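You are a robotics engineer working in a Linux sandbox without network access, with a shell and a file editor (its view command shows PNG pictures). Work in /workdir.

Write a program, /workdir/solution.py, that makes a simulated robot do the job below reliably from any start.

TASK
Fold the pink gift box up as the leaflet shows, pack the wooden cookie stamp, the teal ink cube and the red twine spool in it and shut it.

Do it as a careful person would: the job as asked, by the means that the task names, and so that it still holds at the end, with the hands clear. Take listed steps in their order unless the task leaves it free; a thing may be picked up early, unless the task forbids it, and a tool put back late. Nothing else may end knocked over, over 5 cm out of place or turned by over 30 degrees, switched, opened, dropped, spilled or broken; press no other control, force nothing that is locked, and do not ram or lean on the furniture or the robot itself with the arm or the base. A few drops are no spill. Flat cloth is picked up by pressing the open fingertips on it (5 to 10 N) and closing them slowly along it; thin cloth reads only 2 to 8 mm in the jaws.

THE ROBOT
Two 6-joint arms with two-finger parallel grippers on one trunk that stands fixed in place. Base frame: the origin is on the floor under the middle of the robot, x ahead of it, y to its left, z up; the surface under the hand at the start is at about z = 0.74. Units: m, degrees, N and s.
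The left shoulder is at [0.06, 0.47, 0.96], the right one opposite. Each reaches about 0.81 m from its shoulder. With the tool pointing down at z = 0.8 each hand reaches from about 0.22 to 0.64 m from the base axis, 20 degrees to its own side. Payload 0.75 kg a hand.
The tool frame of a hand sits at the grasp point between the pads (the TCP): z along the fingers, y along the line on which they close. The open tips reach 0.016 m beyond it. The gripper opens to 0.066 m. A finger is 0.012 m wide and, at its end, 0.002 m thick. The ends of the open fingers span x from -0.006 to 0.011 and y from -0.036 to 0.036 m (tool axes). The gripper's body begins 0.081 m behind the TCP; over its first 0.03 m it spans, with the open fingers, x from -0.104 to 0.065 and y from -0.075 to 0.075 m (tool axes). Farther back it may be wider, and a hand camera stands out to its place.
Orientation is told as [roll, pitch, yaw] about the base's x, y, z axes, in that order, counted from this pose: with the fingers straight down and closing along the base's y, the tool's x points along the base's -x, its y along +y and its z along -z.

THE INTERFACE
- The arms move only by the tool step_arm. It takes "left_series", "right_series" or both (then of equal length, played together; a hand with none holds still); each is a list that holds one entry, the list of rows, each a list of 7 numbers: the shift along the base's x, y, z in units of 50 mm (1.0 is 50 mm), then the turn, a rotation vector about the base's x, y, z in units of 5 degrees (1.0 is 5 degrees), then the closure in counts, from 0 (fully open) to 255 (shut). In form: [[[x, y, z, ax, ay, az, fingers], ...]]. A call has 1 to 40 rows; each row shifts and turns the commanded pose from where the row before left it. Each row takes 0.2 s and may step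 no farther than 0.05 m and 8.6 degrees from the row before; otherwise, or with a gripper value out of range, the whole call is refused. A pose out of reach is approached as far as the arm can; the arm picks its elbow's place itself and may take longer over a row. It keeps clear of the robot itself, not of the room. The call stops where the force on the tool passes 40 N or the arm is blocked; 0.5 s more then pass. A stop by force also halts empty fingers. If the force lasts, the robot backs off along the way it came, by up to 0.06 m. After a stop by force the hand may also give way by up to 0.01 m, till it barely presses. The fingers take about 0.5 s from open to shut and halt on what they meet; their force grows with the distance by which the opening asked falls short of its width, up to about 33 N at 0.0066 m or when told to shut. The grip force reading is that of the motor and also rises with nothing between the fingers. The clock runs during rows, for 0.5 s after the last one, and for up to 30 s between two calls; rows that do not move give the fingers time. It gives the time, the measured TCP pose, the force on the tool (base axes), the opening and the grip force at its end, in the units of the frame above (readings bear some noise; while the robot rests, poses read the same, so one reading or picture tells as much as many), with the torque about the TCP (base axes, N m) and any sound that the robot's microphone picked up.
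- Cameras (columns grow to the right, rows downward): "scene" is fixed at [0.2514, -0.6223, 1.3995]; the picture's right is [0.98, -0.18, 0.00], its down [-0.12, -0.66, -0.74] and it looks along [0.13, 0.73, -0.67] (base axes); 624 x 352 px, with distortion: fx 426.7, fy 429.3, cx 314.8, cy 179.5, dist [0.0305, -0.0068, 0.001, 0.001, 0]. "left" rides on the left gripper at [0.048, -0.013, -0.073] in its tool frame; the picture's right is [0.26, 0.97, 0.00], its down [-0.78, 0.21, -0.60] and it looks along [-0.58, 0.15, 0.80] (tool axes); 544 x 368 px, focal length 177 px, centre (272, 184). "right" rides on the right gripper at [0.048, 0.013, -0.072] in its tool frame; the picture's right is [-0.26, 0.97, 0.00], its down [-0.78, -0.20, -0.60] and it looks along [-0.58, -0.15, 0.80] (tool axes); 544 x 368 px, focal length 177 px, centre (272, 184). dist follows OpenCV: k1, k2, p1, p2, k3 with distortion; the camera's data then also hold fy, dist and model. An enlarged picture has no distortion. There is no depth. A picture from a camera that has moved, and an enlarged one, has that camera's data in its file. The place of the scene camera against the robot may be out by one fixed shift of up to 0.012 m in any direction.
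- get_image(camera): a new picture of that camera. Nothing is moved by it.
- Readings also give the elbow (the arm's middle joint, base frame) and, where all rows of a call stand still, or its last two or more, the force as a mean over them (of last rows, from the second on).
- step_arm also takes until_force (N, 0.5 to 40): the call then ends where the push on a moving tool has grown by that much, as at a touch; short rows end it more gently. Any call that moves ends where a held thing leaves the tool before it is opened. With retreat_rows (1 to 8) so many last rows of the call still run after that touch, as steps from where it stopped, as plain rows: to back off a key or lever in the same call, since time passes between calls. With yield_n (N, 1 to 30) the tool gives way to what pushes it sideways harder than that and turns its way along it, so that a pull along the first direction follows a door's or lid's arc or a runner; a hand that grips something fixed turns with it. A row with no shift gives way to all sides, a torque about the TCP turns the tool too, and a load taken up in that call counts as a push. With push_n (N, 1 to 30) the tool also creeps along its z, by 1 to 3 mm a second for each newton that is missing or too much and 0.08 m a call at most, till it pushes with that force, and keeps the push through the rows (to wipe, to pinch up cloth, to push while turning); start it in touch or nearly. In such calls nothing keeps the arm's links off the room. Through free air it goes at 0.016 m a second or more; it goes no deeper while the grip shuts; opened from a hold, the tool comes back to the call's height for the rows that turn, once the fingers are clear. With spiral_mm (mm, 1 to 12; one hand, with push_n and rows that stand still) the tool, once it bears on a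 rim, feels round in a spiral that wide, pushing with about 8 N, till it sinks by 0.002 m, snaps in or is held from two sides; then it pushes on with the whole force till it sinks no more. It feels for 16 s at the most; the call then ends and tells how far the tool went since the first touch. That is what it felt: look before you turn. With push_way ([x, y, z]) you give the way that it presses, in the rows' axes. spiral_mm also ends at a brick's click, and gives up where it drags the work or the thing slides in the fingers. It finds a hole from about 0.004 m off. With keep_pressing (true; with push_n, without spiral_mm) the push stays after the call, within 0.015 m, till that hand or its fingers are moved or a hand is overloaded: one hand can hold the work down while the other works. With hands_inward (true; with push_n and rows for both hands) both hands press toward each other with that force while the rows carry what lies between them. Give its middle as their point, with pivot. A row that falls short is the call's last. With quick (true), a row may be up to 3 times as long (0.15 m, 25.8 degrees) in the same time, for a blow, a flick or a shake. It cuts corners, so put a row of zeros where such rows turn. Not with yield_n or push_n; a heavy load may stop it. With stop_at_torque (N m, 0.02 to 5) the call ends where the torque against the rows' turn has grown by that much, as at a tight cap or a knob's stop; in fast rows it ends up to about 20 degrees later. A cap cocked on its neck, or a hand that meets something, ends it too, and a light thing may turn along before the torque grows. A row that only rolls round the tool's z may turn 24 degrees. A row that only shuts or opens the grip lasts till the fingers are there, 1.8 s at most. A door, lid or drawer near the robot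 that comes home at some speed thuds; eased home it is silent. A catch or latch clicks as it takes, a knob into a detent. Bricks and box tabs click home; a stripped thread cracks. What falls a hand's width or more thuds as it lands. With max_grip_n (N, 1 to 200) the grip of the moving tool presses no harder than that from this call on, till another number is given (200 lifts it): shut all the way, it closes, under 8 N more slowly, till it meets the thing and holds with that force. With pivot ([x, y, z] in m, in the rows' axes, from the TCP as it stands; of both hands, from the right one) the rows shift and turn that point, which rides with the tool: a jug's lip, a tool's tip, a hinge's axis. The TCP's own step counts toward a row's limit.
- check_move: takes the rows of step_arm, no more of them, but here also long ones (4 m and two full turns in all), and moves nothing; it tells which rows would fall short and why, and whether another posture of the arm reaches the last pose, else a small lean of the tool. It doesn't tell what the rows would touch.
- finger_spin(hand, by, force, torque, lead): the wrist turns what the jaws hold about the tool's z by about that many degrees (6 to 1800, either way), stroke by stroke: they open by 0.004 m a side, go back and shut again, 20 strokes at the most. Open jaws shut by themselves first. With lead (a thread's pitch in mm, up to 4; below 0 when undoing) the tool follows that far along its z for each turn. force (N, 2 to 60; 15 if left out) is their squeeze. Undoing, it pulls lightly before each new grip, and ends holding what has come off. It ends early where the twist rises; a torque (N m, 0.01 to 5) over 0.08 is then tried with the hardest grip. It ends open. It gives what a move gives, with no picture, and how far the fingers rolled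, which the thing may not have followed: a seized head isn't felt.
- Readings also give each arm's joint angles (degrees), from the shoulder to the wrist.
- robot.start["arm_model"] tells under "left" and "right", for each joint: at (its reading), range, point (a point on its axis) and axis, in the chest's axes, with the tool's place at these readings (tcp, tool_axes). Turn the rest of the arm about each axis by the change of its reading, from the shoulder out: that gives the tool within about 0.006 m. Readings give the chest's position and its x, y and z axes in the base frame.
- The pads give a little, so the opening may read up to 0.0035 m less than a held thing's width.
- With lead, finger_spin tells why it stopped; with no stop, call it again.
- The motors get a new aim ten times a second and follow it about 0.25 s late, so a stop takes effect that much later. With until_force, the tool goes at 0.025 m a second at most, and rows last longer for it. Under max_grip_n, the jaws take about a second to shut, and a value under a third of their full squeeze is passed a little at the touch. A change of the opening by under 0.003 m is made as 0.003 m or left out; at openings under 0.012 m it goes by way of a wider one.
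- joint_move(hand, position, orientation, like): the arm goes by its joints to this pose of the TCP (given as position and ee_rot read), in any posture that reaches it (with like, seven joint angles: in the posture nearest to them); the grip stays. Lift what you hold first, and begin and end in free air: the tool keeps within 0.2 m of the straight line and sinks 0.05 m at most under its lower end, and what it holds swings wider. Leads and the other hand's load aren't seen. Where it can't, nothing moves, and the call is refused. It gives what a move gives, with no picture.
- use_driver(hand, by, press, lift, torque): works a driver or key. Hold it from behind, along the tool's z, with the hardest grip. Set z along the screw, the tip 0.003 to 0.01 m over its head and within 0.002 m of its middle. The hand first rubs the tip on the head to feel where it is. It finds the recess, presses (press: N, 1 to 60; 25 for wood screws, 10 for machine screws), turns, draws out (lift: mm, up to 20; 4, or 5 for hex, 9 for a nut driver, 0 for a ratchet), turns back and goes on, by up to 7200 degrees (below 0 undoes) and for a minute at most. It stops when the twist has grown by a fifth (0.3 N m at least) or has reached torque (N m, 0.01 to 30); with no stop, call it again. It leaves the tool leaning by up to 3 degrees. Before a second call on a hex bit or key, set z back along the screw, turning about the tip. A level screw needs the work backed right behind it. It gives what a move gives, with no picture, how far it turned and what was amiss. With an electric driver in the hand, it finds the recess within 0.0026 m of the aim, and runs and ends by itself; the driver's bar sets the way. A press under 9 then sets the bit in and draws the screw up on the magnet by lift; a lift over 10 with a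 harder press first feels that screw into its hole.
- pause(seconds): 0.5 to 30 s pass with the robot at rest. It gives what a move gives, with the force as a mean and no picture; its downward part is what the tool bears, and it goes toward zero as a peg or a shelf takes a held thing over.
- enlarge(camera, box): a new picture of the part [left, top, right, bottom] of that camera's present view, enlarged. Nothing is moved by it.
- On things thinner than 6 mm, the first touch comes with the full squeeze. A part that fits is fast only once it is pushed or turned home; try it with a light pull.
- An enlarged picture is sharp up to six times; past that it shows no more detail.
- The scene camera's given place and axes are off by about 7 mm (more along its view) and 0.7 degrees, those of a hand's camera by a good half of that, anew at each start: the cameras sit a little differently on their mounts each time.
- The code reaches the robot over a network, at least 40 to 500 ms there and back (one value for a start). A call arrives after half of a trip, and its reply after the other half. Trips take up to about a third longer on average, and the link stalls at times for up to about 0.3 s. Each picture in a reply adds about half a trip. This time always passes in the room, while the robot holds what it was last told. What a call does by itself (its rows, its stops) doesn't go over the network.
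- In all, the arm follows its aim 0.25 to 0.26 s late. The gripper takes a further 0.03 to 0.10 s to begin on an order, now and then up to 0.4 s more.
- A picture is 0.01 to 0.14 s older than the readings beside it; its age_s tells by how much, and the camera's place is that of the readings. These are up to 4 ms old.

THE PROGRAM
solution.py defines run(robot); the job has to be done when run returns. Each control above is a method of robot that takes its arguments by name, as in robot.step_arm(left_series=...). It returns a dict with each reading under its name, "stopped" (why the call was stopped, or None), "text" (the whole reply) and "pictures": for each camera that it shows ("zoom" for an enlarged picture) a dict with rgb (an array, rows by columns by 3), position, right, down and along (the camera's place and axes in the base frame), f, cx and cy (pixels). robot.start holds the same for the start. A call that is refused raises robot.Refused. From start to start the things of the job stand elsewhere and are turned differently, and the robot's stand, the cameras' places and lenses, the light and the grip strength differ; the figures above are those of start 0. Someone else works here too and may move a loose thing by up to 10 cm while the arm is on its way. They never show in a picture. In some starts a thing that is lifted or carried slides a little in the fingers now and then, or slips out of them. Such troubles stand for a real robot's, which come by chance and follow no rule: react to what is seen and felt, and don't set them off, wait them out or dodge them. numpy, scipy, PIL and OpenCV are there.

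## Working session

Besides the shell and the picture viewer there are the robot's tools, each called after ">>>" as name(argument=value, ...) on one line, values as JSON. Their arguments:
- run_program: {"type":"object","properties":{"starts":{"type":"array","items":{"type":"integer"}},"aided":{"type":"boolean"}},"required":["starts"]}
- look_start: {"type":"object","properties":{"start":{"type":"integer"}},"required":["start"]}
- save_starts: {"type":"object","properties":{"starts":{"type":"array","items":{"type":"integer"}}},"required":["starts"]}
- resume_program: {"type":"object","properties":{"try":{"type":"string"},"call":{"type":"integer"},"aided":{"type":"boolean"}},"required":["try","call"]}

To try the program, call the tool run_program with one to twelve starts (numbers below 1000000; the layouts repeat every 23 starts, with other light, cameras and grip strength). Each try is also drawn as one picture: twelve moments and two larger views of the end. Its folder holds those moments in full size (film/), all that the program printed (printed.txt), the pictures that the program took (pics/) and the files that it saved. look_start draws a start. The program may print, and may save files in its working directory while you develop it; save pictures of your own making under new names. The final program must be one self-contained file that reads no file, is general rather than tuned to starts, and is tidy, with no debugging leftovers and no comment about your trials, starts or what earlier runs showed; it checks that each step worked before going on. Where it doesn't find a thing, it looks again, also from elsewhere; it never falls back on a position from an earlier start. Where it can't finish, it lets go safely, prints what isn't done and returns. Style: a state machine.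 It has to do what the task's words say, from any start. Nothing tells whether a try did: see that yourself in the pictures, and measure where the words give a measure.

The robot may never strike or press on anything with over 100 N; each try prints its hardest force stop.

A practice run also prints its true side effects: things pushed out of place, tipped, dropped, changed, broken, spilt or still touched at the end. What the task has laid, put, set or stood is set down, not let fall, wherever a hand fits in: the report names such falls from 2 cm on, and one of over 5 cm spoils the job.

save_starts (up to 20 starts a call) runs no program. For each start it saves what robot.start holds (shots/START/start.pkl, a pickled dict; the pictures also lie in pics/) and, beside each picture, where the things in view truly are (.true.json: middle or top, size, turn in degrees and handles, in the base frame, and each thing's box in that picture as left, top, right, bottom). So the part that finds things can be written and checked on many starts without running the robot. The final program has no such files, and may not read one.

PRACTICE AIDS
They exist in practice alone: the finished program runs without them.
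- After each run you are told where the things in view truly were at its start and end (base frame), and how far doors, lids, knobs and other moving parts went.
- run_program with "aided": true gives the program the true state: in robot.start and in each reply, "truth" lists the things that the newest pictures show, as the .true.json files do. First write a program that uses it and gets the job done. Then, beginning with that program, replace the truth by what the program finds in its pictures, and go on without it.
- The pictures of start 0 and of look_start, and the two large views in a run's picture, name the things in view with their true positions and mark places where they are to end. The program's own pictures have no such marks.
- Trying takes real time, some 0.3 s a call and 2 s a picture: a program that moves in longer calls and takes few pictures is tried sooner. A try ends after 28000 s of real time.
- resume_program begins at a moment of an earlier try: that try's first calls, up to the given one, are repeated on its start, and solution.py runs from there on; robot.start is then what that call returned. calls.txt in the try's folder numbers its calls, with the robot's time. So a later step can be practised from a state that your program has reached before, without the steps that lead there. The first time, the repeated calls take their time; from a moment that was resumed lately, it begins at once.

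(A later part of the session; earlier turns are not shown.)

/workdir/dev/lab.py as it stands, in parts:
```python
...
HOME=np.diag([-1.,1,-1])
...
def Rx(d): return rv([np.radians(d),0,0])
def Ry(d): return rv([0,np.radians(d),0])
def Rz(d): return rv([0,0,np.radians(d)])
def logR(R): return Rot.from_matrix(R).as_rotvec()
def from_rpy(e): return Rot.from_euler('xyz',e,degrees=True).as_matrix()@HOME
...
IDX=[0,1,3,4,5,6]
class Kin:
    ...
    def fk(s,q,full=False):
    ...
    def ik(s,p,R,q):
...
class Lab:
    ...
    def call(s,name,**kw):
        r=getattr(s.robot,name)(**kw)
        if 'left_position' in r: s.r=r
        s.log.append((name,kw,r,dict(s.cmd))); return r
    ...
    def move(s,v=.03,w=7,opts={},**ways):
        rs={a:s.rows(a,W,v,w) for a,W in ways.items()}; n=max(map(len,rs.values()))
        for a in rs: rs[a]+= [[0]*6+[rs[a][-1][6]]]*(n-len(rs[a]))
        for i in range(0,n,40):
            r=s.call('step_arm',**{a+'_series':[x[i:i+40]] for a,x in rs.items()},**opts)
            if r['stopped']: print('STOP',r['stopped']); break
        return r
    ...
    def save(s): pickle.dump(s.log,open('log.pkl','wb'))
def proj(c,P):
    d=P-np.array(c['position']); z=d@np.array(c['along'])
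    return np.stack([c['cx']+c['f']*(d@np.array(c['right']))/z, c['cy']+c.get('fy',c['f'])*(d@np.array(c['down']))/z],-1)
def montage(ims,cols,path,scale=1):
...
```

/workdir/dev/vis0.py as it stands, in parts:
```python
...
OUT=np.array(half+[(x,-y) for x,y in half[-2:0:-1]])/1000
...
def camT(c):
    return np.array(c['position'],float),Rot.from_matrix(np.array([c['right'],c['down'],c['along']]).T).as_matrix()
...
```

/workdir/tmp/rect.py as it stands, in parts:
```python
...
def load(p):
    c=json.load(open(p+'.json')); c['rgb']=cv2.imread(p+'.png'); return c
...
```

```bash
cd /workdir; cat > tmp/t2.py <<'E'
import sys; sys.path.insert(0,'dev')
from vis0 import *
np.set_printoptions(precision=2,suppress=True,linewidth=200)
log=pickle.load(open('runs/005_start7/log.pkl','rb'))
K=Kin(log[0][2],'left'); D=pickle.load(open('tmp/D.pkl','rb'))
# read-vs-model, and command history
hist=[];prev=None;dirs=np.zeros(6);cmds=[]
for l in log:
    if 'left_position' in l[2]:
        q=np.radians(np.array(l[2]['left_joint angles'])[IDX])
        if prev is not None: dirs=np.where(abs(q-prev)>.01,np.sign(q-prev),dirs)
        prev=q
    if l[0]=='get_image': hist.append(dirs.copy()); cmds.append(l[3]['left'])
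rows=[]
for (r,c,p,R,ok,e,n),h,cm in zip(D,hist,cmds):
    q=np.radians(np.array(r['left_joint angles'])[IDX]); pp,RR,J,P,A=K.fk(q,True)
    p0,R0=camT(c); y=np.r_[p-p0,logR(R@R0.T)]
    Jc=np.vstack([np.cross(A,p0-P).T,A.T])
    M=np.zeros((6,6));M[:3,:3]=RR;M[3:,3:]=RR
    # gravity torques
    masses=[(1,.79,(P[1]+P[2])*.5+.2*(P[2]-P[1])),(2,.32,(P[2]+P[3])/2),(3,.41,P[3]+.5*(P[4]-P[3])),(4,.12,P[4]+.4*(P[5]-P[4])),(5,.6,pp+RR@[-.015,0,-.1])]
    tau=np.array([sum(m*np.cross(x-P[j],[0,0,-9.81])@A[j] for k,m,x in masses if k>=j) for j in range(6)])
    qc,_=K.ik(*cm,q)
    if len(rows)<27 and len(rows)%2: print('fk-read',(pp-r['left_position'])*1e3,'tau',tau,'cmd-q',np.degrees(qc-q),h, np.round(RR.T@(p0-pp)*1e3,1))
    rows.append((y,Jc,M,tau,h,p0))
W=np.r_[[1e3]*3,[150]*3]
def fit(name,f):
    A=np.vstack([f(*r[1:])*W[:,None] for r in rows]);b=np.hstack([r[0]*W for r in rows])
    x=np.linalg.solve(A.T@A+np.eye(A.shape[1])*100,A.T@b); e=(A@x-b).reshape(-1,6)
    print(name,'rms',np.sqrt((e**2).mean(0)),'\n  ',x*57.3)
def base(p0):
    B=np.eye(6)[:,[0,1,2,5]].copy(); B[:3,3]=np.cross([0,0,1],p0-[.352,.222,.743]); return B
fit('mount',lambda J,M,t,h,p:np.hstack([M,base(p)]))
fit('off+mount',lambda J,M,t,h,p:np.hstack([J,M,base(p)]))
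fit('off+grav+mount',lambda J,M,t,h,p:np.hstack([J,(J*t)[:,1:],M,base(p)]))
fit('off+grav+back+mount',lambda J,M,t,h,p:np.hstack([J,(J*t)[:,1:],J*h,M,base(p)]))
fit('off+grav+sgn+mount',lambda J,M,t,h,p:np.hstack([J,(J*t)[:,1:],(J*np.tanh(t/.05))[:,3:],M,base(p)]))
fit('off+grav+sgn+back+mount',lambda J,M,t,h,p:np.hstack([J,(J*t)[:,1:],(J*np.tanh(t/.05))[:,3:],J*h,M,base(p)]))
E
python3 tmp/t2.py
```

```text
fk-read [-0.24  0.33 -0.27] tau [0.   4.42 3.04 0.03 0.09 0.  ] cmd-q [ 0.1   1.02 -0.24 -0.48 -0.15  0.64] [-1. -1.  1.  0. -1. -1.] [ 47.8 -12.7 -73.2]
fk-read [ 0.05  0.18 -0.18] tau [ 0.    4.31  2.9   0.08 -0.04  0.  ] cmd-q [-0.41  0.7  -0.21  1.15 -0.91 -0.98] [-1. -1.  1. -1. -1.  1.] [ 48.2 -13.3 -72.7]
fk-read [0.18 0.04 0.16] tau [0.   2.57 3.29 0.11 0.36 0.03] cmd-q [ 0.36  0.47  0.14 -1.03 -0.43  1.29] [ 1. -1.  1. -1. -1.  1.] [ 47.9 -12.6 -72.7]
fk-read [-0.37 -0.38 -0.1 ] tau [ 0.    4.75  2.64 -0.21 -0.12  0.02] cmd-q [-0.27  0.33 -0.4   0.04  0.28 -0.75] [-1. -1.  1.  1. -1. -1.] [ 47.8 -13.1 -73.2]
fk-read [-0.34 -0.45  0.51] tau [ 0.    7.75  3.09 -0.16 -0.22  0.01] cmd-q [-0.08  0.43 -1.09 -0.15  0.55  0.38] [-1.  1. -1.  1.  1. -1.] [ 47.7 -12.6 -72.8]
fk-read [-0.02 -0.11  0.19] tau [ 0.    7.38  2.76  0.04 -0.31 -0.02] cmd-q [ 0.56  0.62 -1.03 -0.6   0.64 -0.09] [ 1.  1. -1.  1.  1. -1.] [ 48.3 -12.4 -72.8]
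fk-read [ 0.27  0.12 -0.08] tau [ 0.    6.35  2.48  0.   -0.24  0.02] cmd-q [ 1.08 -0.27  1.34 -1.16 -1.54  0.81] [-1.  1.  1. -1.  1. -1.] [ 48.6 -12.7 -73.1]
fk-read [ 0.01 -0.16 -0.35] tau [0.   5.12 3.15 0.03 0.4  0.01] cmd-q [ 0.79 -0.79  0.11 -2.72 -0.12  3.38] [ 1. -1.  1. -1. -1.  1.] [ 47.8 -12.2 -73.1]
fk-read [ 0.48 -0.02  0.26] tau [ 0.    6.37  3.11  0.23 -0.16 -0.04] cmd-q [-0.09  0.29 -0.42 -0.34  0.24  0.97] [-1.  1. -1.  1.  1.  1.] [ 48.3 -12.4 -72.6]
fk-read [-0.25  0.06 -0.69] tau [ 0.    8.63  3.29  0.04 -0.14 -0.01] cmd-q [ 0.51 -0.68  0.23 -0.82 -0.27 -0.21] [ 1.  1. -1. -1.  1. -1.] [ 48.4 -12.  -73.3]
fk-read [ 0.08 -0.28 -0.03] tau [ 0.    8.46  2.97  0.03 -0.34  0.02] cmd-q [ 0.64 -0.4   0.32 -1.01 -0.88 -0.24] [-1.  1. -1.  1.  1. -1.] [ 48.7 -12.2 -73. ]
fk-read [-0.29 -0.12  0.01] tau [ 0.    5.65  2.47 -0.   -0.11  0.01] cmd-q [ 0.42  0.39  0.32 -1.07 -1.09  0.84] [-1. -1.  1.  1. -1. -1.] [ 48.6 -12.1 -72.8]
fk-read [-0.22  0.27 -0.43] tau [ 0.    7.7   2.97 -0.21 -0.18  0.03] cmd-q [ 0.53  0.32 -1.07 -0.33  0.04 -0.16] [ 1.  1. -1.  1.  1. -1.] [ 48.  -12.8 -73.4]
mount rms [2.15 2.4  2.   3.72 3.01 2.55] 
   [ 0.45 -0.03 -0.15  1.38  1.13  0.06  0.06  0.32 -0.02  1.77]
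off+mount rms [1.13 1.65 0.58 0.74 0.54 0.66] 
   [-0.47 -0.33  0.16  3.1   0.14 -1.08  0.4   0.01 -0.08 -0.13  0.15 -0.75  0.1   0.37 -0.1   0.34]
off+grav+mount rms [1.11 1.62 0.57 0.71 0.54 0.59] 
   [-0.48  0.26 -0.41  3.15 -0.07 -1.06 -0.05  0.14 -1.27 -0.35 -0.03  0.41  0.02 -0.12 -0.19  0.23 -0.72  0.04  0.39 -0.06  0.36]
off+grav+back+mount rms [1.06 1.55 0.56 0.7  0.57 0.61] 
   [-0.47 -0.06 -0.32  3.18  0.07 -1.04 -0.02  0.1  -1.08 -0.17  0.39  0.08  0.02  0.09  0.01  0.04  0.01  0.41  0.02 -0.07 -0.21  0.21 -0.68  0.06  0.38 -0.07  0.34]
off+grav+sgn+mount rms [1.08 1.58 0.54 0.78 0.55 0.58] 
   [-0.48  0.24 -0.39  3.18 -0.06 -1.06 -0.05  0.13 -0.44 -0.58  0.26 -0.19  0.05 -0.01  0.41  0.02 -0.12 -0.19  0.22 -0.73  0.04  0.39 -0.06  0.36]
off+grav+sgn+back+mount rms [1.03 1.52 0.54 0.77 0.58 0.6 ] 
   [-0.47 -0.07 -0.29  3.21  0.09 -1.03 -0.02  0.09 -0.34 -0.37  0.3  -0.19  0.05  0.01  0.08  0.03  0.08 -0.01  0.04  0.01  0.41  0.02 -0.08 -0.21  0.2  -0.68  0.07  0.38 -0.07  0.35]
```

```bash
cd /workdir; cat >> tmp/t2.py <<'E'
print('-----')
def base6(p0):
    B=np.eye(6); 
    for k in range(3): B[:3,3+k]=np.cross(np.eye(3)[k],p0-[.06,.47,.96])
    return B
fit('off+mount+base6',lambda J,M,t,h,p:np.hstack([J,M,base6(p)]))
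fit('off+mount+base6+rot',lambda J,M,t,h,p:np.hstack([J,M,base6(p),np.eye(6)[:,3:]]))
fit('off+grav+mount+base6',lambda J,M,t,h,p:np.hstack([J,(J*t)[:,1:],M,base6(p)]))
fit('off+grav+back+mount+base6',lambda J,M,t,h,p:np.hstack([J,(J*t)[:,1:],J*h,M,base6(p)]))
A=np.vstack([np.hstack([J,(J*t)[:,1:],M,base6(p)])*W[:,None] for y,J,M,t,h,p in rows]);b=np.hstack([r[0]*W for r in rows])
x=np.linalg.solve(A.T@A+np.eye(A.shape[1])*100,A.T@b); e=(A@x-b).reshape(-1,6)
for ee,d in zip(e,D): print(ee,np.array(d[0]['left_joint angles'])[IDX],d[1]['age_s'])
E
python3 tmp/t2.py | sed -n '/-----/,$p'
```

```text
-----
off+mount+base6 rms [1.16 1.64 0.58 0.63 0.51 0.64] 
   [-0.39  0.7   0.25  3.15  0.04 -1.09  0.4   0.01 -0.08 -0.11  0.13 -0.78  0.04  0.27 -0.07 -0.53 -0.89  0.39]
off+mount+base6+rot rms [1.1  1.64 0.6  0.58 0.46 0.6 ] 
   [-0.27  0.85  0.29  3.06 -0.09 -1.17  0.4   0.01 -0.07 -0.09  0.17 -0.57  0.09  0.34 -0.09 -0.91 -0.91  0.27  0.34 -0.03  0.59]
off+grav+mount+base6 rms [1.13 1.61 0.57 0.65 0.53 0.59] 
   [-0.4   0.84 -0.35  3.2  -0.12 -1.14 -0.05  0.14 -0.9  -0.3   0.1   0.4   0.02 -0.1  -0.14  0.2  -0.81 -0.02  0.3  -0.02 -0.26 -0.52  0.4 ]
off+grav+back+mount+base6 rms [1.08 1.54 0.56 0.64 0.54 0.62] 
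   [-0.39  0.6  -0.25  3.24  0.01 -1.13 -0.02  0.11 -0.69 -0.08  0.46  0.08  0.03  0.09  0.    0.06  0.02  0.4   0.02 -0.05 -0.16  0.17 -0.78  0.    0.29 -0.02 -0.27 -0.58  0.39]
[ 0.45 -1.25  0.46  0.67  0.32  0.29] [ 24.9   1.9 118.3   0.6  59.1  24.4] 0.026
[ 0.36  0.65 -0.17 -0.05  0.29  0.4 ] [ 24.9   2.  118.7   0.5  58.7  24.3] 0.043
[-1.16 -1.12 -0.18  0.5  -0.24 -0.59] [ 25.4   2.3 118.7  -1.   59.2 115.4] 0.035
[-1.74 -1.18 -0.36  0.52 -0.56 -0.61] [ 25.4   2.3 118.7  -1.1  59.4 115.9] 0.028
[-0.32 -1.   -0.5   0.59  0.04 -0.25] [ 25.4   2.3 118.7  -0.5  58.8  71. ] 0.025
[-0.23 -0.14  0.35  0.25  0.48  0.39] [ 38.8 -18.2 140.4 -14.1  26.7  55.1] 0.053
[-0.55 -0.14  0.56 -0.2  -0.18 -0.56] [ 31.   30.7  93.7 -11.4  65.9  37.1] 0.037
[ 1.29  1.06  0.09 -0.45  0.66  0.24] [ 13.5   9.4 119.9  35.9  63.8  32.6] 0.047
[-0.04  1.09 -0.32 -0.36 -0.11 -0.74] [ 46.6  -4.9 134.  -33.7  31.3  27.1] 0.028
[ 0.26 -2.   -0.01  0.28  0.44 -0.36] [ 20.8  39.6  66.8  17.8 100.8  21.9] 0.05
[ 1.04 -2.93  0.13  0.62  0.26  1.24] [ 37.8  13.7 117.9 -18.2  27.6  65.6] 0.025
[-2.65 -1.79 -0.66  0.74 -0.95 -0.63] [ 37.7  38.9  77.6  -1.6 100.   21.5] 0.035
[ 0.8   0.66  0.04 -0.48  0.76  0.51] [36.8 23.6 91.6  5.4 54.3 32.9] 0.043
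[-0.19 -0.33  0.59 -0.11 -0.63  0.01] [ 33.4  28.8  99.   -5.8  79.7 -40.7] 0.022
[ 1.89  2.78 -0.26 -1.15  0.46 -0.83] [ 32.   27.8 101.8  27.6  40.6 -27.2] 0.031
[ 1.8   3.32 -0.9  -1.09  0.23 -1.14] [ 41.    7.9 119.   -4.9  22.2  15.3] 0.036
[-0.74  0.04 -0.35  0.02 -0.4  -0.2 ] [ 51.   13.5 101.6 -22.6  83.2  -2.2] 0.046
[-0.36 -2.09 -0.45  0.94 -0.24 -0.14] [ 45.3  21.6  87.7 -19.4  91.7  23.3] 0.051
[ 0.57  1.83 -0.14 -0.59  0.69  0.22] [32.1 23.  88.6  9.8 81.9 81.2] 0.03
[-0.14  2.02  0.17 -0.66  0.55 -0.02] [ 40.7  51.4  40.1  -1.6 109.   13.2] 0.041
[-0.1   2.53  1.96 -1.52  0.17 -1.32] [ 41.4  11.7 111.  -48.9  63.9 114.7] 0.055
[-0.59 -1.24  0.17  0.31 -0.23 -0.22] [ 37.2  54.7  50.8  -7.5 113.2 -30.2] 0.05
[ 2.17 -1.41 -0.33  0.54  0.28  0.86] [ 50.8  23.   89.2 -28.5  82.   87.9] 0.033
[-0.47 -0.55  0.25 -0.12 -0.56  0.1 ] [ 40.8  20.8 110.7  -5.9  64.2 -39.6] 0.05
[-2.28 -0.91 -0.9   0.38 -1.33 -0.5 ] [ 27.1  25.  107.1  11.4  73.7  44.5] 0.032
[ 0.38  2.05  0.08 -1.22  0.45  0.07] [32.5 40.8 73.8 19.5 89.3 -9.4] 0.042
[ 0.54  0.04  0.72 -0.25  0.66  0.5 ] [ 38.5  -0.8 132.1  -6.1  20.3  86.8] 0.031
```

```bash
cd /workdir; cat > tmp/t3.py <<'E'
exec(open('tmp/t2.py').read().split("W=np.r_")[0].replace("if len(rows)<27 and len(rows)%2:","if 0:"))
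bp=np.array([.3523,.2222,.743]);bR=Rz(-11.4)
def model(x,use):
    out=[];tips=[]
    for k,((r,c,p,R,ok,e,n),(y,J,M,t,h,p0)) in enumerate(zip(D,rows)):
        dq=x[:6]+use[0]*x[6:12]*t+use[1]*x[12:18]*h+use[3]*x[33:39]*np.tanh(t/.05)
        d=J@dq+M@x[18:24]; _,R0=camT(c)
        P=SP[ok]@(rv([use[4]*x[39],use[4]*x[40],x[27]])@bR).T+bp+x[24:27]*[1,1,use[4]]
        v=(P-(p0+d[:3]))@(rv(d[3:])@R0); u=v[:,:2]/v[:,2:]; r2=(u**2).sum(1,keepdims=True)
        uv=np.array([c['cx'],c['cy']])-.5+use[2]*x[28:30]*100+c['f']*u*(1+use[2]*(x[30]+x[31]*r2))
        out.append(((uv-e[ok])*n[ok]).sum(1)+x[32]*100)
    return out
for use in ([0,0,0,0,0],[1,0,0,0,0],[1,0,1,0,0],[1,1,1,0,0],[1,0,1,1,0],[1,1,1,1,0],[1,1,1,1,1]):
    s=least_squares(lambda x:np.r_[np.hstack(model(x,use)),x*10],np.zeros(41),loss='soft_l1',f_scale=.3,max_nfev=12)
    o=model(s.x,use); x=s.x
    print(use,'med %.3f'%np.median(abs(np.hstack(o))),'off',x[:6]*57.3,'grav',x[7:12]*57.3,'back',x[12:18]*57.3,'sgn',x[34:39]*57.3,'\n   mount',x[18:21]*1e3,x[21:24]*57.3,'box',x[24:27]*1e3,x[[39,40,27]]*57.3,'intr',x[28:33]*100)
print(np.array([np.median(abs(k)) for k in o]))
E
python3 tmp/t3.py
```

```text
[0, 0, 0, 0, 0] med 0.495 off [-0.75 -0.08  0.16  2.54  0.21 -0.31] grav [ 0. -0.  0. -0.  0.] back [ 0. -0. -0.  0.  0.  0.] sgn [0. 0. 0. 0. 0.] 
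   mount [ 7.87  1.69 -1.72] [0.21 0.14 0.3 ] box [-1.54 -1.29  0.  ] [ 0.   0.  -0.7] intr [ 0.    0.    0.    0.   -0.03]
[1, 0, 0, 0, 0] med 0.323 off [-0.62 -0.11  0.18  3.02 -0.03 -0.28] grav [-0.03  0.01 -0.09  0.16  0.  ] back [ 0.  0. -0. -0.  0. -0.] sgn [0. 0. 0. 0. 0.] 
   mount [7.1  1.23 0.18] [0.01 0.26 0.27] box [-1.76 -5.34  0.  ] [ 0.    0.   -0.52] intr [ 0.   0.   0.   0.  -0.5]
[1, 0, 1, 0, 0] med 0.357 off [-0.62 -0.06  0.18  3.05  0.   -0.25] grav [-0.03  0.01 -0.05  0.09 -0.  ] back [-0.  0. -0.  0.  0. -0.] sgn [0. 0. 0. 0. 0.] 
   mount [6.04 1.05 1.01] [-0.02  0.19  0.24] box [-1.99 -5.51  0.  ] [ 0.    0.   -0.51] intr [-0.12  0.25 -0.35 -0.22 -0.48]
[1, 1, 1, 0, 0] med 0.302 off [-0.6  -0.01  0.15  3.03 -0.04 -0.27] grav [-0.03  0.03 -0.08  0.05 -0.  ] back [-0.02  0.03  0.02  0.01  0.    0.01] sgn [0. 0. 0. 0. 0.] 
   mount [6.7  1.53 0.33] [0.03 0.22 0.26] box [-2.29 -5.28 -0.  ] [ 0.   0.  -0.5] intr [-0.06  0.16 -0.25 -0.21 -0.49]
[1, 0, 1, 1, 0] med 0.287 off [-0.6  -0.05  0.15  3.05 -0.11 -0.27] grav [-0.03  0.01 -0.03  0.26 -0.  ] back [-0.  0.  0.  0. -0. -0.] sgn [-0.05  0.15 -0.04 -0.07 -0.06] 
   mount [6.23 1.28 0.88] [-0.07  0.17  0.26] box [-2.34 -5.18 -0.  ] [ 0.    0.   -0.49] intr [-0.13  0.38 -0.41 -0.33 -0.49]
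[1, 1, 1, 1, 0] med 0.331 off [-0.62  0.04  0.04  3.02 -0.07 -0.29] grav [-0.04  0.01 -0.    0.21 -0.  ] back [-0.02 -0.01  0.    0.01 -0.05  0.03] sgn [ 0.04  0.04 -0.04 -0.05 -0.05] 
   mount [7.07 1.2  0.05] [-0.04  0.23  0.28] box [-1.75 -5.41 -0.  ] [ 0.    0.   -0.51] intr [-0.08  0.25 -0.2  -0.25 -0.47]
[1, 1, 1, 1, 1] med 0.359 off [-0.67 -0.01  0.05  2.8   0.07 -0.36] grav [-0.03  0.02 -0.01  0.17  0.  ] back [-0.01  0.02  0.01 -0.04  0.05 -0.02] sgn [-0.01  0.05 -0.08 -0.01  0.04] 
   mount [ 6.97  1.83 -0.82] [0.08 0.18 0.35] box [-1.34 -4.06  1.28] [ 0.24 -0.   -0.58] intr [-0.13  0.18 -0.05 -0.2  -0.44]
[0.37 0.5  0.32 0.3  0.3  0.22 0.27 0.2  0.41 0.25 0.37 0.3  0.44 0.53 0.29 0.31 0.35 0.19 0.59 0.33 0.9  0.37 0.68 0.86 0.56 0.37 0.31]
```

```bash
cd /workdir; cat > tmp/t4.py <<'E'
import sys; sys.path.insert(0,'dev')
from vis0 import *
np.set_printoptions(precision=2,suppress=True,linewidth=200)
log=pickle.load(open('runs/005_start7/log.pkl','rb'))
K=Kin(log[0][2],'left')
E=[];T=[];S=[];Q=[];N=[];pq=None
for l in log:
    r=l[2]
    if 'left_position' in r:
        q=np.radians(np.array(r['left_joint angles'])[IDX]); pp,RR,J,P,A=K.fk(q,True)
        qc,_=K.ik(*l[3]['left'],q)
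        if l[0]=='step_arm' and 'left_series' in l[1]:
            row=np.array(l[1]['left_series'][0][-1]); d=np.linalg.solve(J,np.r_[row[:3]*.05,np.radians(row[3:6]*5)])
        if l[0]=='pause':
            tau=-J.T@np.r_[r['left_mean force'],r['left_wrist_torque']]
            E.append(np.degrees(qc-q));T.append(tau);S.append(np.degrees(d));Q.append(np.degrees(q-pq))
        pq=q
E,T,S,Q=map(np.array,(E,T,S,Q))
for j in range(6):
    a=np.polyfit(E[:,j],T[:,j],1); print(j,'kp Nm/rad',a[0]*57.3,'off',a[1],'res',np.std(T[:,j]-np.polyval(a,E[:,j])))
    o=np.argsort(S[:,j]); print('  vel',S[o,j]);print('  err',E[o,j]); print('  creep',Q[o,j])
E
python3 tmp/t4.py
```

```text
0 kp Nm/rad 11.162654486911359 off 0.060624874363408035 res 0.41746072162552966
  vel [-2.2  -1.67 -1.34 -1.01 -0.94 -0.55 -0.17  0.02  0.19  0.54  0.56  0.61  0.62  0.77  0.79  0.81  1.23  1.4   1.82  2.38  2.91  3.47]
  err [-0.27 -0.08 -0.09 -0.34 -0.72 -0.17  0.42  0.11  0.23  0.53  0.59  0.56  1.08  0.36  0.51  0.64  0.08  0.88  1.2  -0.4   0.79  0.45]
  creep [0.  0.  0.  0.  0.  0.  0.  0.  0.  0.  0.1 0.  0.  0.  0.  0.  0.  0.  0.  0.  0.1 0. ]
1 kp Nm/rad 3.218874843517071 off -0.29811953414433806 res 0.5469717627739196
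  vel [-4.19 -3.49 -2.41 -1.66 -1.59 -0.84 -0.61 -0.55 -0.44 -0.39 -0.17  0.16  0.35  1.09  1.29  1.51  2.29  2.96  3.4   4.1   4.7   7.58]
  err [-0.79  0.47  0.33 -0.2  -1.19 -0.95 -0.47  0.24 -0.19 -0.8  -0.72 -1.28 -0.27  0.39  0.33  0.29  0.32 -0.68  0.62 -0.4   0.43  1.09]
  creep [ 0.  -0.2 -0.1 -0.1 -0.2  0.  -0.1 -0.1  0.  -0.1  0.   0.   0.1  0.   0.1  0.1  0.1  0.1  0.   0.2  0.1  0.2]
2 kp Nm/rad 88.13228143171014 off 0.4599531696856815 res 2.2066590279100007
  vel [-9.19 -6.68 -5.73 -5.53 -4.56 -3.74 -2.86 -0.78  0.05  0.15  0.71  1.06  1.62  1.75  1.92  1.97  2.2   2.47  3.06  3.81  4.46  6.48]
  err [-1.65 -1.09  0.32  0.23 -1.07 -1.03 -0.42 -0.09  0.32 -0.36 -0.49  0.4   1.34  0.22  0.04 -0.09  0.01 -0.09  0.11 -0.4  -0.42  0.14]
  creep [-0.3 -0.2 -0.4 -0.2 -0.3 -0.1 -0.2  0.   0.1  0.   0.1  0.1  0.   0.   0.2  0.2  0.2  0.2  0.1  0.1  0.2  0.2]
3 kp Nm/rad 0.3708785516320547 off 0.04172675372252012 res 0.23136918735813705
  vel [-16.88 -15.77 -15.31  -8.43  -8.13  -3.81  -2.48  -2.17  -2.16  -1.45  -0.95  -0.87  -0.59   0.38   0.5    0.66   0.96   1.31   2.27   3.18   5.19   5.37]
  err [-0.13 -2.72  3.37 -1.03 -2.95  0.58 -1.16  0.2  -1.12 -0.82 -1.01 -0.53 -0.6  -1.07 -0.44 -0.33 -0.34  0.21  0.87 -0.15 -0.78  0.04]
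  creep [-0.6 -0.7 -0.7  0.1 -0.3 -0.2 -0.2 -0.1 -0.1 -0.1  0.   0.   0.   0.   0.   0.   0.   0.   0.1  0.2  0.1  0. ]
4 kp Nm/rad 0.6137761075059651 off 0.030456888127363985 res 1.5876765121787981
  vel [-8.57 -7.   -6.5  -5.83 -2.64 -2.1  -1.83 -1.8  -0.65  0.12  0.23  0.54  0.98  1.11  1.61  2.31  2.47  4.88  5.05  6.03  6.34  7.56]
  err [-0.43  0.29  0.36 -1.06  0.08  0.26 -0.12 -0.67  0.06  0.28 -1.54 -1.09  0.36  0.33  0.24  0.04 -0.27 -0.88 -0.16  0.55  0.64  0.65]
  creep [-0.4 -0.3 -0.2 -0.1 -0.1 -0.1 -0.2  0.   0.   0.   0.1  0.1  0.   0.2  0.   0.2  0.1  0.2  0.1  0.2  0.1  0.2]
5 kp Nm/rad 0.38597159931530556 off 0.005975129252309138 res 0.09537663532083762
  vel [-6.63 -6.21 -5.88 -5.11 -4.33 -2.62 -2.24 -1.5  -1.29 -0.25  1.59  3.16  3.59  4.44  5.07  5.21  7.45  8.47  9.57 18.52 19.54 21.9 ]
  err [ 0.84 -0.21 -0.24 -0.16  0.81 -0.09  0.74  0.45 -0.75  1.06  0.75  4.03  0.38 -0.21  0.17  0.97  0.45  0.28  1.29  3.38  0.48 -3.21]
  creep [-0.1 -0.1 -0.1 -0.1 -0.2 -0.1  0.   0.   0.   0.   0.   0.   0.   0.   0.   0.1  0.1  0.2  0.   0.4  0.3  0.3]
```

```bash
cd /workdir; cat > tmp/t4.py <<'E'
import sys; sys.path.insert(0,'dev')
from vis0 import *
np.set_printoptions(precision=2,suppress=True,linewidth=200)
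log=pickle.load(open('runs/005_start7/log.pkl','rb'))
K=Kin(log[0][2],'left')
n=0
for l in log:
    r=l[2]
    if 'left_position' in r:
        q=np.radians(np.array(r['left_joint angles'])[IDX]); pp,RR,J,P,A=K.fk(q,True)
        qc,_=K.ik(*l[3]['left'],q)
        if l[0]=='step_arm' and 'left_series' in l[1]:
            row=np.array(l[1]['left_series'][0][-1]); d=np.linalg.solve(J,np.r_[row[:3]*.05,np.radians(row[3:6]*5)])
        if l[0]=='pause' and n<14:
            n+=1
            tau=-J.T@np.r_[r['left_mean force'],r['left_wrist_torque']]
            print(np.sign(d).astype(int),'err',np.degrees(qc-q),'tau',tau,'dp',(l[3]['left'][0]-r['left_position'])*1e3,np.degrees(logR(l[3]['left'][1]@from_rpy(r['left_ee_rot']).T)))
E
python3 tmp/t4.py
```

```text
[ 1 -1  1 -1 -1  1] err [ 0.36  0.47  0.14 -1.03 -0.43  1.29] tau [-0.23  0.04  1.96  0.04  0.94 -0.01] dp [ 0.15 -0.95 -2.27] [ 0.07 -0.13  0.07]
[-1  1 -1 -1  1 -1] err [-0.17  1.09 -1.65 -0.53  0.65  0.45] tau [ 0.1  -0.63 -2.94 -0.38 -1.71 -0.11] dp [ 6.16 -0.43 -1.17] [ 0.52 -0.32  0.39]
[-1 -1  1  1  1 -1] err [-0.27  0.33 -0.4   0.04  0.28 -0.75] tau [ 0.7  -0.28  2.18 -0.4   1.6  -0.05] dp [ 1.54  0.34 -0.12] [-0.3  -0.05 -0.57]
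[ 1 -1  1 -1 -1  1] err [ 1.2   0.24  0.04 -2.95  0.26  4.03] tau [ 0.06 -0.06  2.1   0.32  0.91  0.02] dp [-0.34 -2.98  0.46] [ 0.07 -1.06  0.51]
[-1  1 -1  1  1  1] err [-0.08  0.43 -1.09 -0.15  0.55  0.38] tau [-0.71 -0.63 -2.65  0.22 -1.79  0.11] dp [ 2.61 -0.29  1.76] [ 0.2  -0.16  0.07]
[ 1 -1  1 -1 -1  1] err [ 0.45 -0.47 -0.42 -0.13  0.36  0.48] tau [ 0.25 -0.34  2.09  0.2   1.08  0.02] dp [ 0.49 -3.73  5.03] [-0.41 -0.44 -0.01]
[ 1  1 -1 -1  1 -1] err [ 0.56  0.62 -1.03 -0.6   0.64 -0.09] tau [ 0.22 -0.48 -2.76 -0.02 -1.65 -0.1 ] dp [ 0.91 -2.99  0.12] [ 0.48 -0.09 -0.87]
[ 1 -1  1  1 -1  1] err [ 0.23 -1.19 -0.09 -0.44  0.29  0.75] tau [ 0.22 -0.05  2.88  0.11  1.92  0.1 ] dp [ 0.04 -1.07  9.98] [-0.37 -0.84  0.22]
[ 1  1  1 -1  1 -1] err [ 1.08 -0.27  1.34 -1.16 -1.54  0.81] tau [ 0.28  1.09  0.85  0.11 -0.05 -0.12] dp [-3.18 -0.7  -3.97] [ 0.67 -1.06 -1.21]
[ 1  1  1  1 -1 -1] err [ 0.59 -1.28  0.4  -0.78 -1.06  1.06] tau [ 0.57 -0.48  2.08  0.06  1.36  0.17] dp [ 0.82 -2.97  7.84] [-0.15 -1.6   0.17]
[ 1 -1  1 -1 -1  1] err [ 0.79 -0.79  0.11 -2.72 -0.12  3.38] tau [ 0.48 -0.34  2.04  0.2   1.03  0.09] dp [-1.06 -2.66  5.64] [-0.3  -0.93  0.44]
[ 1  1 -1 -1  1 -1] err [ 0.88  0.33 -0.09 -1.12 -0.16  0.74] tau [ 0.85 -0.36 -2.5  -0.3  -1.39 -0.08] dp [ 0.21 -3.08 -0.84] [ 0.6  -1.01 -0.75]
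[-1  1 -1  1  1  1] err [-0.09  0.29 -0.42 -0.34  0.24  0.97] tau [ 0.36 -0.45 -2.64 -0.29 -1.53  0.11] dp [2.48 0.34 0.61] [ 0.27 -0.74  0.9 ]
[-1 -1  1  1 -1  1] err [-0.72 -0.95  0.22  0.87  0.08 -0.21] tau [ 0.02  0.01  2.31 -0.03  1.63  0.1 ] dp [1.06 1.66 6.19] [-1.15 -0.14  0.8 ]
```

```bash
cd /workdir; cat > tmp/t5.py <<'E'
import sys; sys.path.insert(0,'dev')
from vis0 import *
import json
ims=[]
for s in range(20):
    d=pickle.load(open(f'shots/{s}/start.pkl','rb')); c=d['pictures']['scene']
    S=380; xs=np.arange(1.0,0,-1/S); ys=np.arange(.62,-.5,-1/S); Y,X=np.meshgrid(ys,xs)
    uv=proj(c,np.stack([X,Y,0*X+.74],-1)).astype(np.float32)
    im=cv2.remap(c['rgb'],uv[...,0],uv[...,1],cv2.INTER_LINEAR)
    T={}
    for cc in ['scene','left','right']:
        for t in json.load(open(f'shots/{s}/pics/000_{cc}.true.json'))['things']: T[t['name']]=t
    px=lambda P:np.stack([(.62-P[:,1])*S,(1-P[:,0])*S],1).astype(np.int32)
    b=T['pink gift box']; cv2.polylines(im,[px(OUT@Rz(b['yaw']+90)[:2,:2].T+b['centre'][:2])],True,(255,0,255),1)
    b=T['teal ink cube']; cv2.polylines(im,[px(np.array([[1,1],[1,-1],[-1,-1],[-1,1]])*[.05,.125]@Rz(b['yaw'])[:2,:2].T+b['centre'][:2])],True,(0,0,255),1)
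    for x in np.arange(.2,1,.2): cv2.line(im,(0,int((1-x)*S)),(12,int((1-x)*S)),(0,255,0),2)
    for y in(.47,-.47): cv2.circle(im,tuple(int(v) for v in px(np.array([[.06,y]]))[0]),4,(255,0,0),-1)
    cv2.line(im,(int(.62*S),S-20),(int(.62*S),S),(0,255,0),2)
    ims.append(im)
montage(ims,5,'tmp/a.png',.9)
E
python3 tmp/t5.py
```

```text
(no output)
```

View /workdir/tmp/a.png

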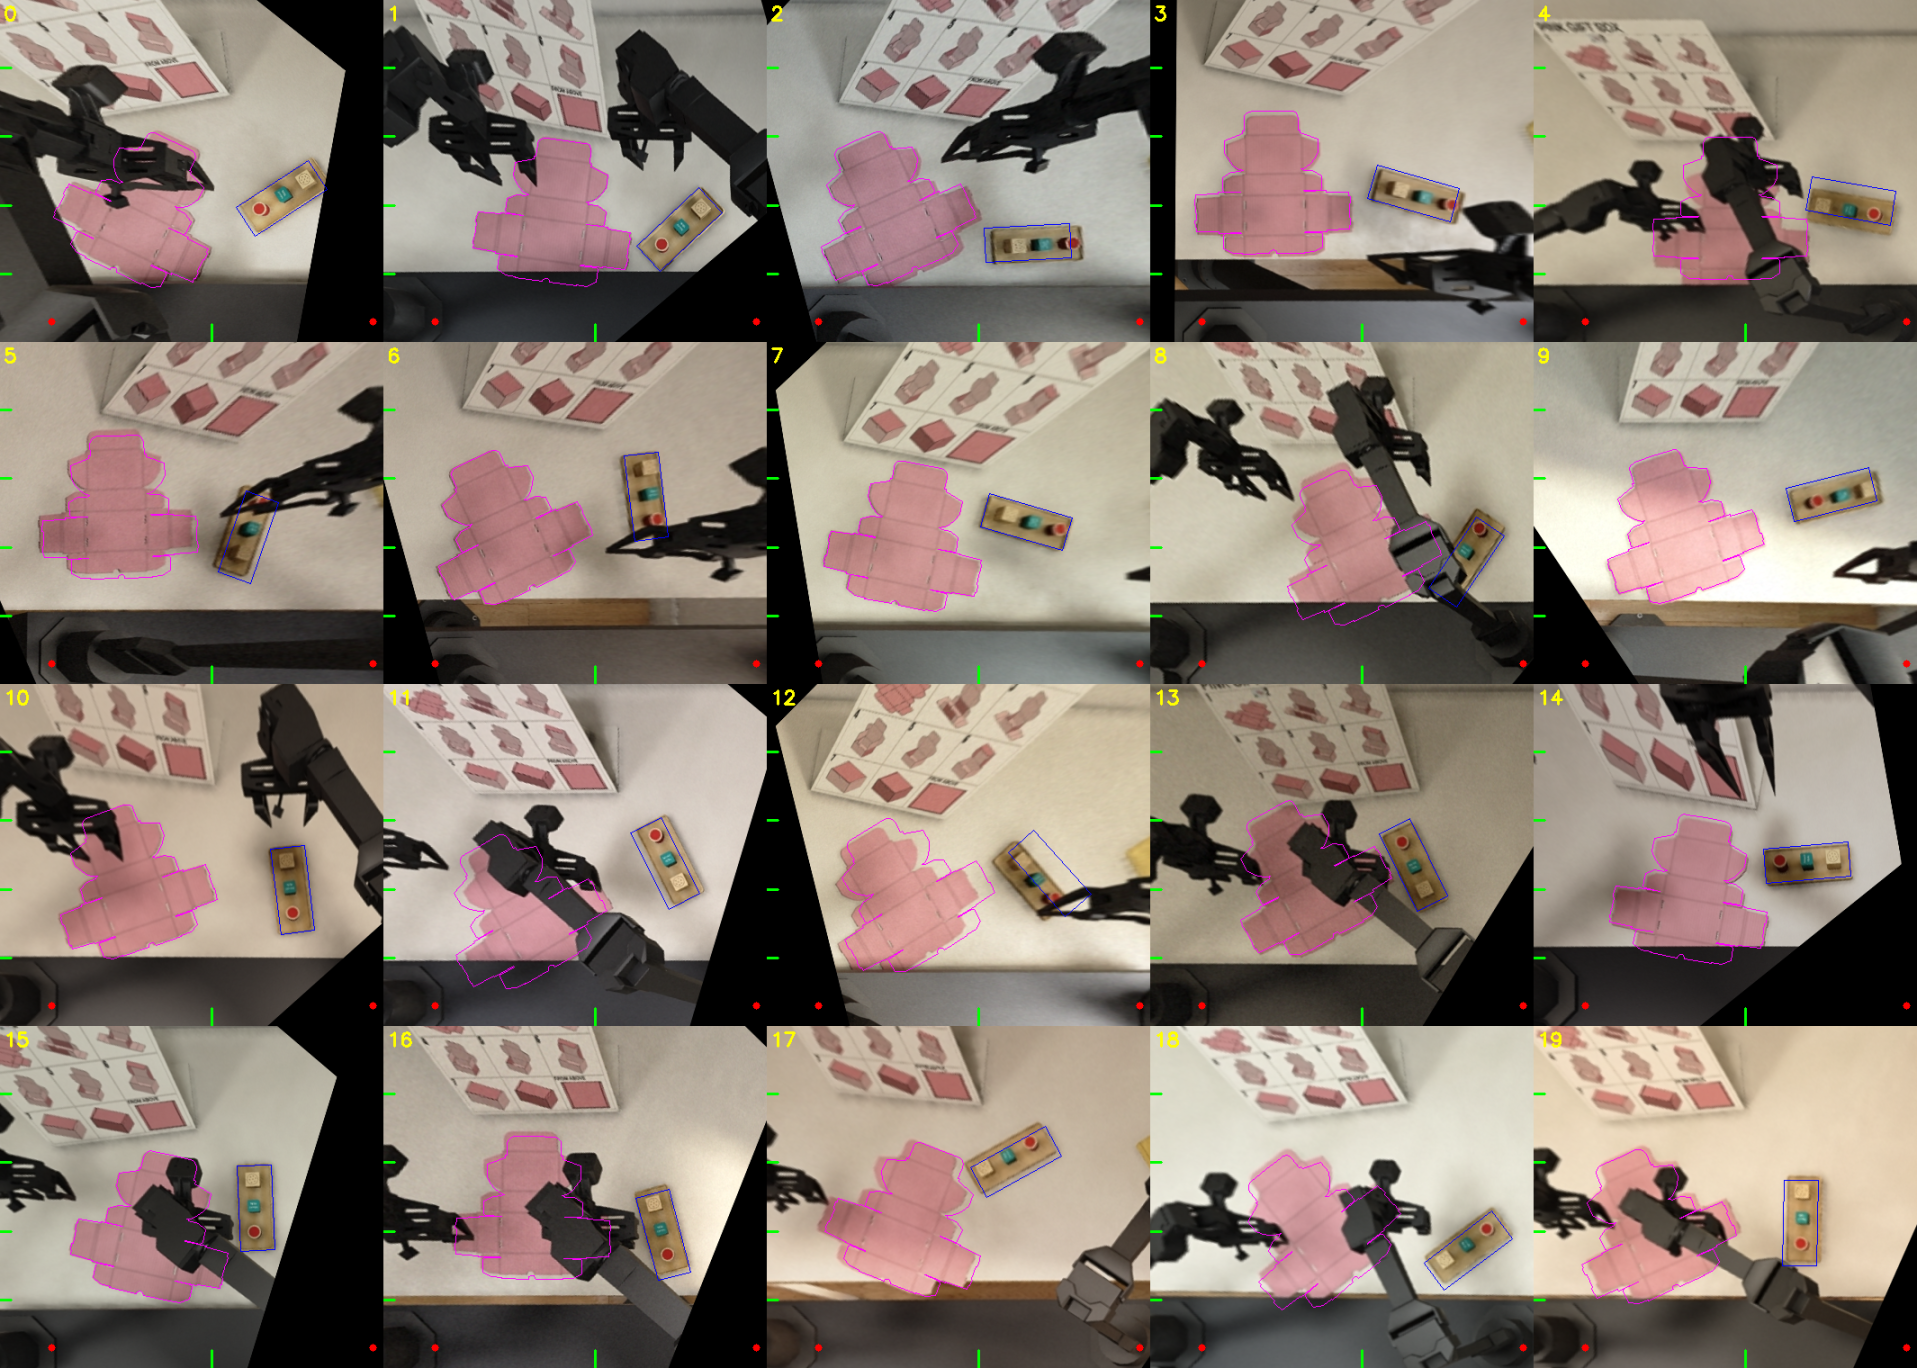

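```bash
cd /workdir
cat > solution.py <<'E'
import sys; sys.path.insert(0,'/workdir/dev')
from lab import *
np.set_printoptions(precision=2,suppress=True,linewidth=200)
def run(robot):
    L=Lab(robot); A=('left','right')
    try:
        home={'left':np.array([.36,.25,.88]),'right':np.array([.36,-.15,.88])}
        L.move(**{a:[(home[a],HOME)] for a in A})
        qc={a:L.kin[a].ik(*L.cmd[a],L.q(a))[0] for a in A}
        for d in [3,.5,.5,-.4,-.4,-.4,-.4,-.4,-.4,-3,-.5,.4,.4,.4,.4,.4,.4,3]:
            for a in A: qc[a]=qc[a]+np.radians(d)*np.array([1,-1,1,1,-1,1])
            L.move(**{a:[L.kin[a].fk(qc[a])] for a in A})
            L.call('pause',seconds=.5)
            print('%5.1f'%d,*[np.degrees(qc[a]-L.q(a))*[1,-1,1,1,-1,1] for a in A])
        for k in range(3):
            L.move(left=[(home['left']+[0,.05,.05],Rz(-70)@Rx(30)@HOME),(home['left']+[.05,.05,.05],Rz(40)@Ry(-30)@HOME),(home['left'],HOME)],right=[(home['right']+[0,-.05,.05],Rz(70)@Rx(-30)@HOME),(home['right']+[.05,-.05,.05],Rz(-40)@Ry(-30)@HOME),(home['right'],HOME)])
            L.call('pause',seconds=.5)
            print('loop',*[np.degrees(L.kin[a].ik(*L.cmd[a],L.q(a))[0]-L.q(a)) for a in A])
        # press on the table
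        P=np.array([.36,.42,.78])
        L.move(left=[(P+[0,0,.05],HOME,255),(P,HOME,255)])
        for z in (.765,.76,.755,.75,.745,.74,.735,.73,.72):
            r=L.move(left=[([.36,.42,z],HOME,255)]); print(z,r['left_position'],r['left_ee_rot'],r['left_ft_force'])
        L.move(left=[(P,HOME,255)]); print(L.r['left_position'])
        r=L.move(left=[(P-[0,0,.06],HOME,255)],v=.004,opts=dict(until_force=4)); print(r['text'][:700])
        for k in range(4):
            r=L.call('step_arm',left_series=[[[0,0,.04*(k>0),0,0,0,255]]]); print(r['left_position'],r['left_ee_rot'],r['left_ft_force'])
        r=L.call('step_arm',left_series=[[[0,0,.5,0,0,0,255]]]); print(r['left_position'],r['left_ee_rot'],r['left_ft_force'])
    finally: L.save(); print('.'*1500)
E
```

```text
(no output)
```

>>> run_program(starts=[1])

```text
start 1: the program ran to its end; ended at 87 s after 60 calls; force stops 2, the hardest at 52 N; side effects: none; picture: runs/006_start1/film.png
truly, at the start (base frame, m): pink gift box middle [0.297, 0.128, 0.741], turned -98.0 degrees; wooden cookie stamp middle [0.381, -0.301, 0.753], turned 43.0 degrees; pink gift box inside top [0.301, 0.127, 0.743], turned -98.0 degrees; teal ink cube middle [0.329, -0.246, 0.753], turned 43.0 degrees; red twine spool middle [0.278, -0.192, 0.753], turned 43.0 degrees; narrow kit tray middle [0.329, -0.246, 0.745], turned 43.0 degrees; pink gift box right inner wall middle [0.27, -0.065, 0.741], turned to 0.0 degrees (shut 90.0, open 0.0); pink gift box right outer wall middle [0.28, 0.004, 0.741], turned to -0.0 degrees (shut 90.0, open 0.0); pink gift box right wall top middle [0.275, -0.031, 0.741], turned to 0.0 degrees (shut 90.0, open 0.0); pink gift box right back ear middle [0.37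, 0.0, 0.741], turned to 0.0 degrees (shut 90.0, open 0.0); pink gift box right front ear middle [0.193, 0.025, 0.741], turned to -0.0 degrees (shut 90.0, open 0.0); pink gift box back wall middle [0.387, 0.115, 0.741], turned to -0.0 degrees (shut 90.0, open 0.0); pink gift box front wall middle [0.208, 0.14, 0.741], turned to 0.0 degrees (shut 90.0, open 0.0); pink gift box right lid wing middle [0.461, -0.002, 0.741], turned to 0.0 degrees (shut 90.0, open 0.0); pink gift box lid middle [0.475, 0.103, 0.741], turned to -0.0 degrees (shut 90.0, open 0.0); pink gift box left outer wall middle [0.315, 0.251, 0.741], turned to -0.0 degrees (shut 90.0, open 0.0)
truly, at the end (base frame, m): pink gift box middle [0.297, 0.128, 0.741], turned -98.0 degrees; wooden cookie stamp middle [0.381, -0.301, 0.753], turned 43.0 degrees; pink gift box inside top [0.301, 0.127, 0.743], turned -98.0 degrees; teal ink cube middle [0.329, -0.246, 0.753], turned 43.0 degrees; red twine spool middle [0.278, -0.192, 0.753], turned 43.0 degrees; pink gift box left inner wall middle [0.324, 0.32, 0.741], turned to 0.0 degrees (shut 90.0, open 0.0); pink gift box left wall top middle [0.319, 0.286, 0.741], turned to 0.0 degrees (shut 90.0, open 0.0); narrow kit tray middle [0.329, -0.246, 0.745], turned 43.0 degrees; pink gift box left outer wall middle [0.315, 0.251, 0.741], turned to -0.0 degrees (shut 90.0, open 0.0); pink gift box right inner wall middle [0.27, -0.065, 0.741], turned to 0.0 degrees (shut 90.0, open 0.0); pink gift box left back ear middle [0.402, 0.23, 0.741], turned to 0.0 degrees (shut 90.0, open 0.0); pink gift box right wall top middle [0.275, -0.031, 0.741], turned to 0.0 degrees (shut 90.0, open 0.0); pink gift box right back ear middle [0.37, 0.0, 0.741], turned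 to 0.0 degrees (shut 90.0, open 0.0); pink gift box left front ear middle [0.225, 0.255, 0.741], turned to -0.0 degrees (shut 90.0, open 0.0); pink gift box right outer wall middle [0.28, 0.004, 0.741], turned to -0.0 degrees (shut 90.0, open 0.0); pink gift box right lid wing middle [0.461, -0.002, 0.741], turned to 0.0 degrees (shut 90.0, open 0.0)
truly, parts that move: pink gift box right inner wall turns from 90 (shut) to 0 (open) degrees: 0 at the start, 0 to 0 on the way, 0 at the end; pink gift box right outer wall turns from 90 (shut) to 0 (open) degrees: -0 at the start, -0 to -0 on the way, -0 at the end; pink gift box right wall top turns from 90 (shut) to 0 (open) degrees: 0 at the start, 0 to 0 on the way, 0 at the end; pink gift box right back ear turns from 90 (shut) to 0 (open) degrees: 0 at the start, 0 to 0 on the way, 0 at the end; pink gift box right front ear turns from 90 (shut) to 0 (open) degrees: -0 at the start, -0 to -0 on the way, -0 at the end; pink gift box back wall turns from 90 (shut) to 0 (open) degrees: -0 at the start, -0 to -0 on the way, -0 at the end; pink gift box front wall turns from 90 (shut) to 0 (open) degrees: 0 at the start, 0 to 0 on the way, 0 at the end; pink gift box right lid wing turns from 90 (shut) to 0 (open) degrees: 0 at the start, 0 to 0 on the way, 0 at the end

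left_position: [0.3649, 0.418, 0.7577]
left_ee_rot: [-1.3, -0.7, -0.4]
left_ft_force: [3.0, 0.1, 3.3]
left_wrist_torque: [0.08, 0.1, 0.02]
left_finger_gap: 0.0
left_gripper_force: 0.1
left_joint angles: [9.0, 20.5, 0.0, 130.5, 2.5, 28.1, 6.4]
left_elbow: [0.219, 0.445, 1.22]
right_position: [0.3572, -0.1493, 0.878]
right_ee_rot: [-0.1, 0.4, -0.3]
right_ft_force: [-1.1, -1.8, -0.4]
right_wrist_torque: [0.0, -0.05, -0.02]
right_finger_gap: 0.0661
right_gripper_force: 0.1
right_joint angles: [47.1, 22.8, 0.0, 94.1, 0.2, 63.5, 47.2]
right_elbow: [0.176, -0.345, 1.2141]
left joints allow a turn about the tool's z of: [180.0, -170.0]
chest position: [-0.0, -0.0002, 0.96]
chest axes: [[1.0,
[0.3647, 0.418, 0.7575] [-1.3, -0.7, -0.4] [2.1, -0.3, 3.3]
[0.3638, 0.4179, 0.7574] [-1.3, -0.6, -0.5] [3.9, -1.5, -1.0]
[0.3623, 0.4181, 0.7573] [-1.2, -0.2, -0.5] [3.4, -0.8, -3.0]
[0.3615, 0.4181, 0.7573] [-1.2, 0.0, -0.5] [4.0, -2.4, -3.8]
[0.3591, 0.4181, 0.7795] [-1.2, 0.5, -0.8] [1.3, 0.5, -5.3]
..........................................................................................................................................................................................................................................................................................................................................................................................................................................................................................................................................................................................................................................................................................................................................................................................................................................................................................................................................................................................................................................................................................................................................................................................................................................................................................................................................................................................................................................................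..................................................................................................
```

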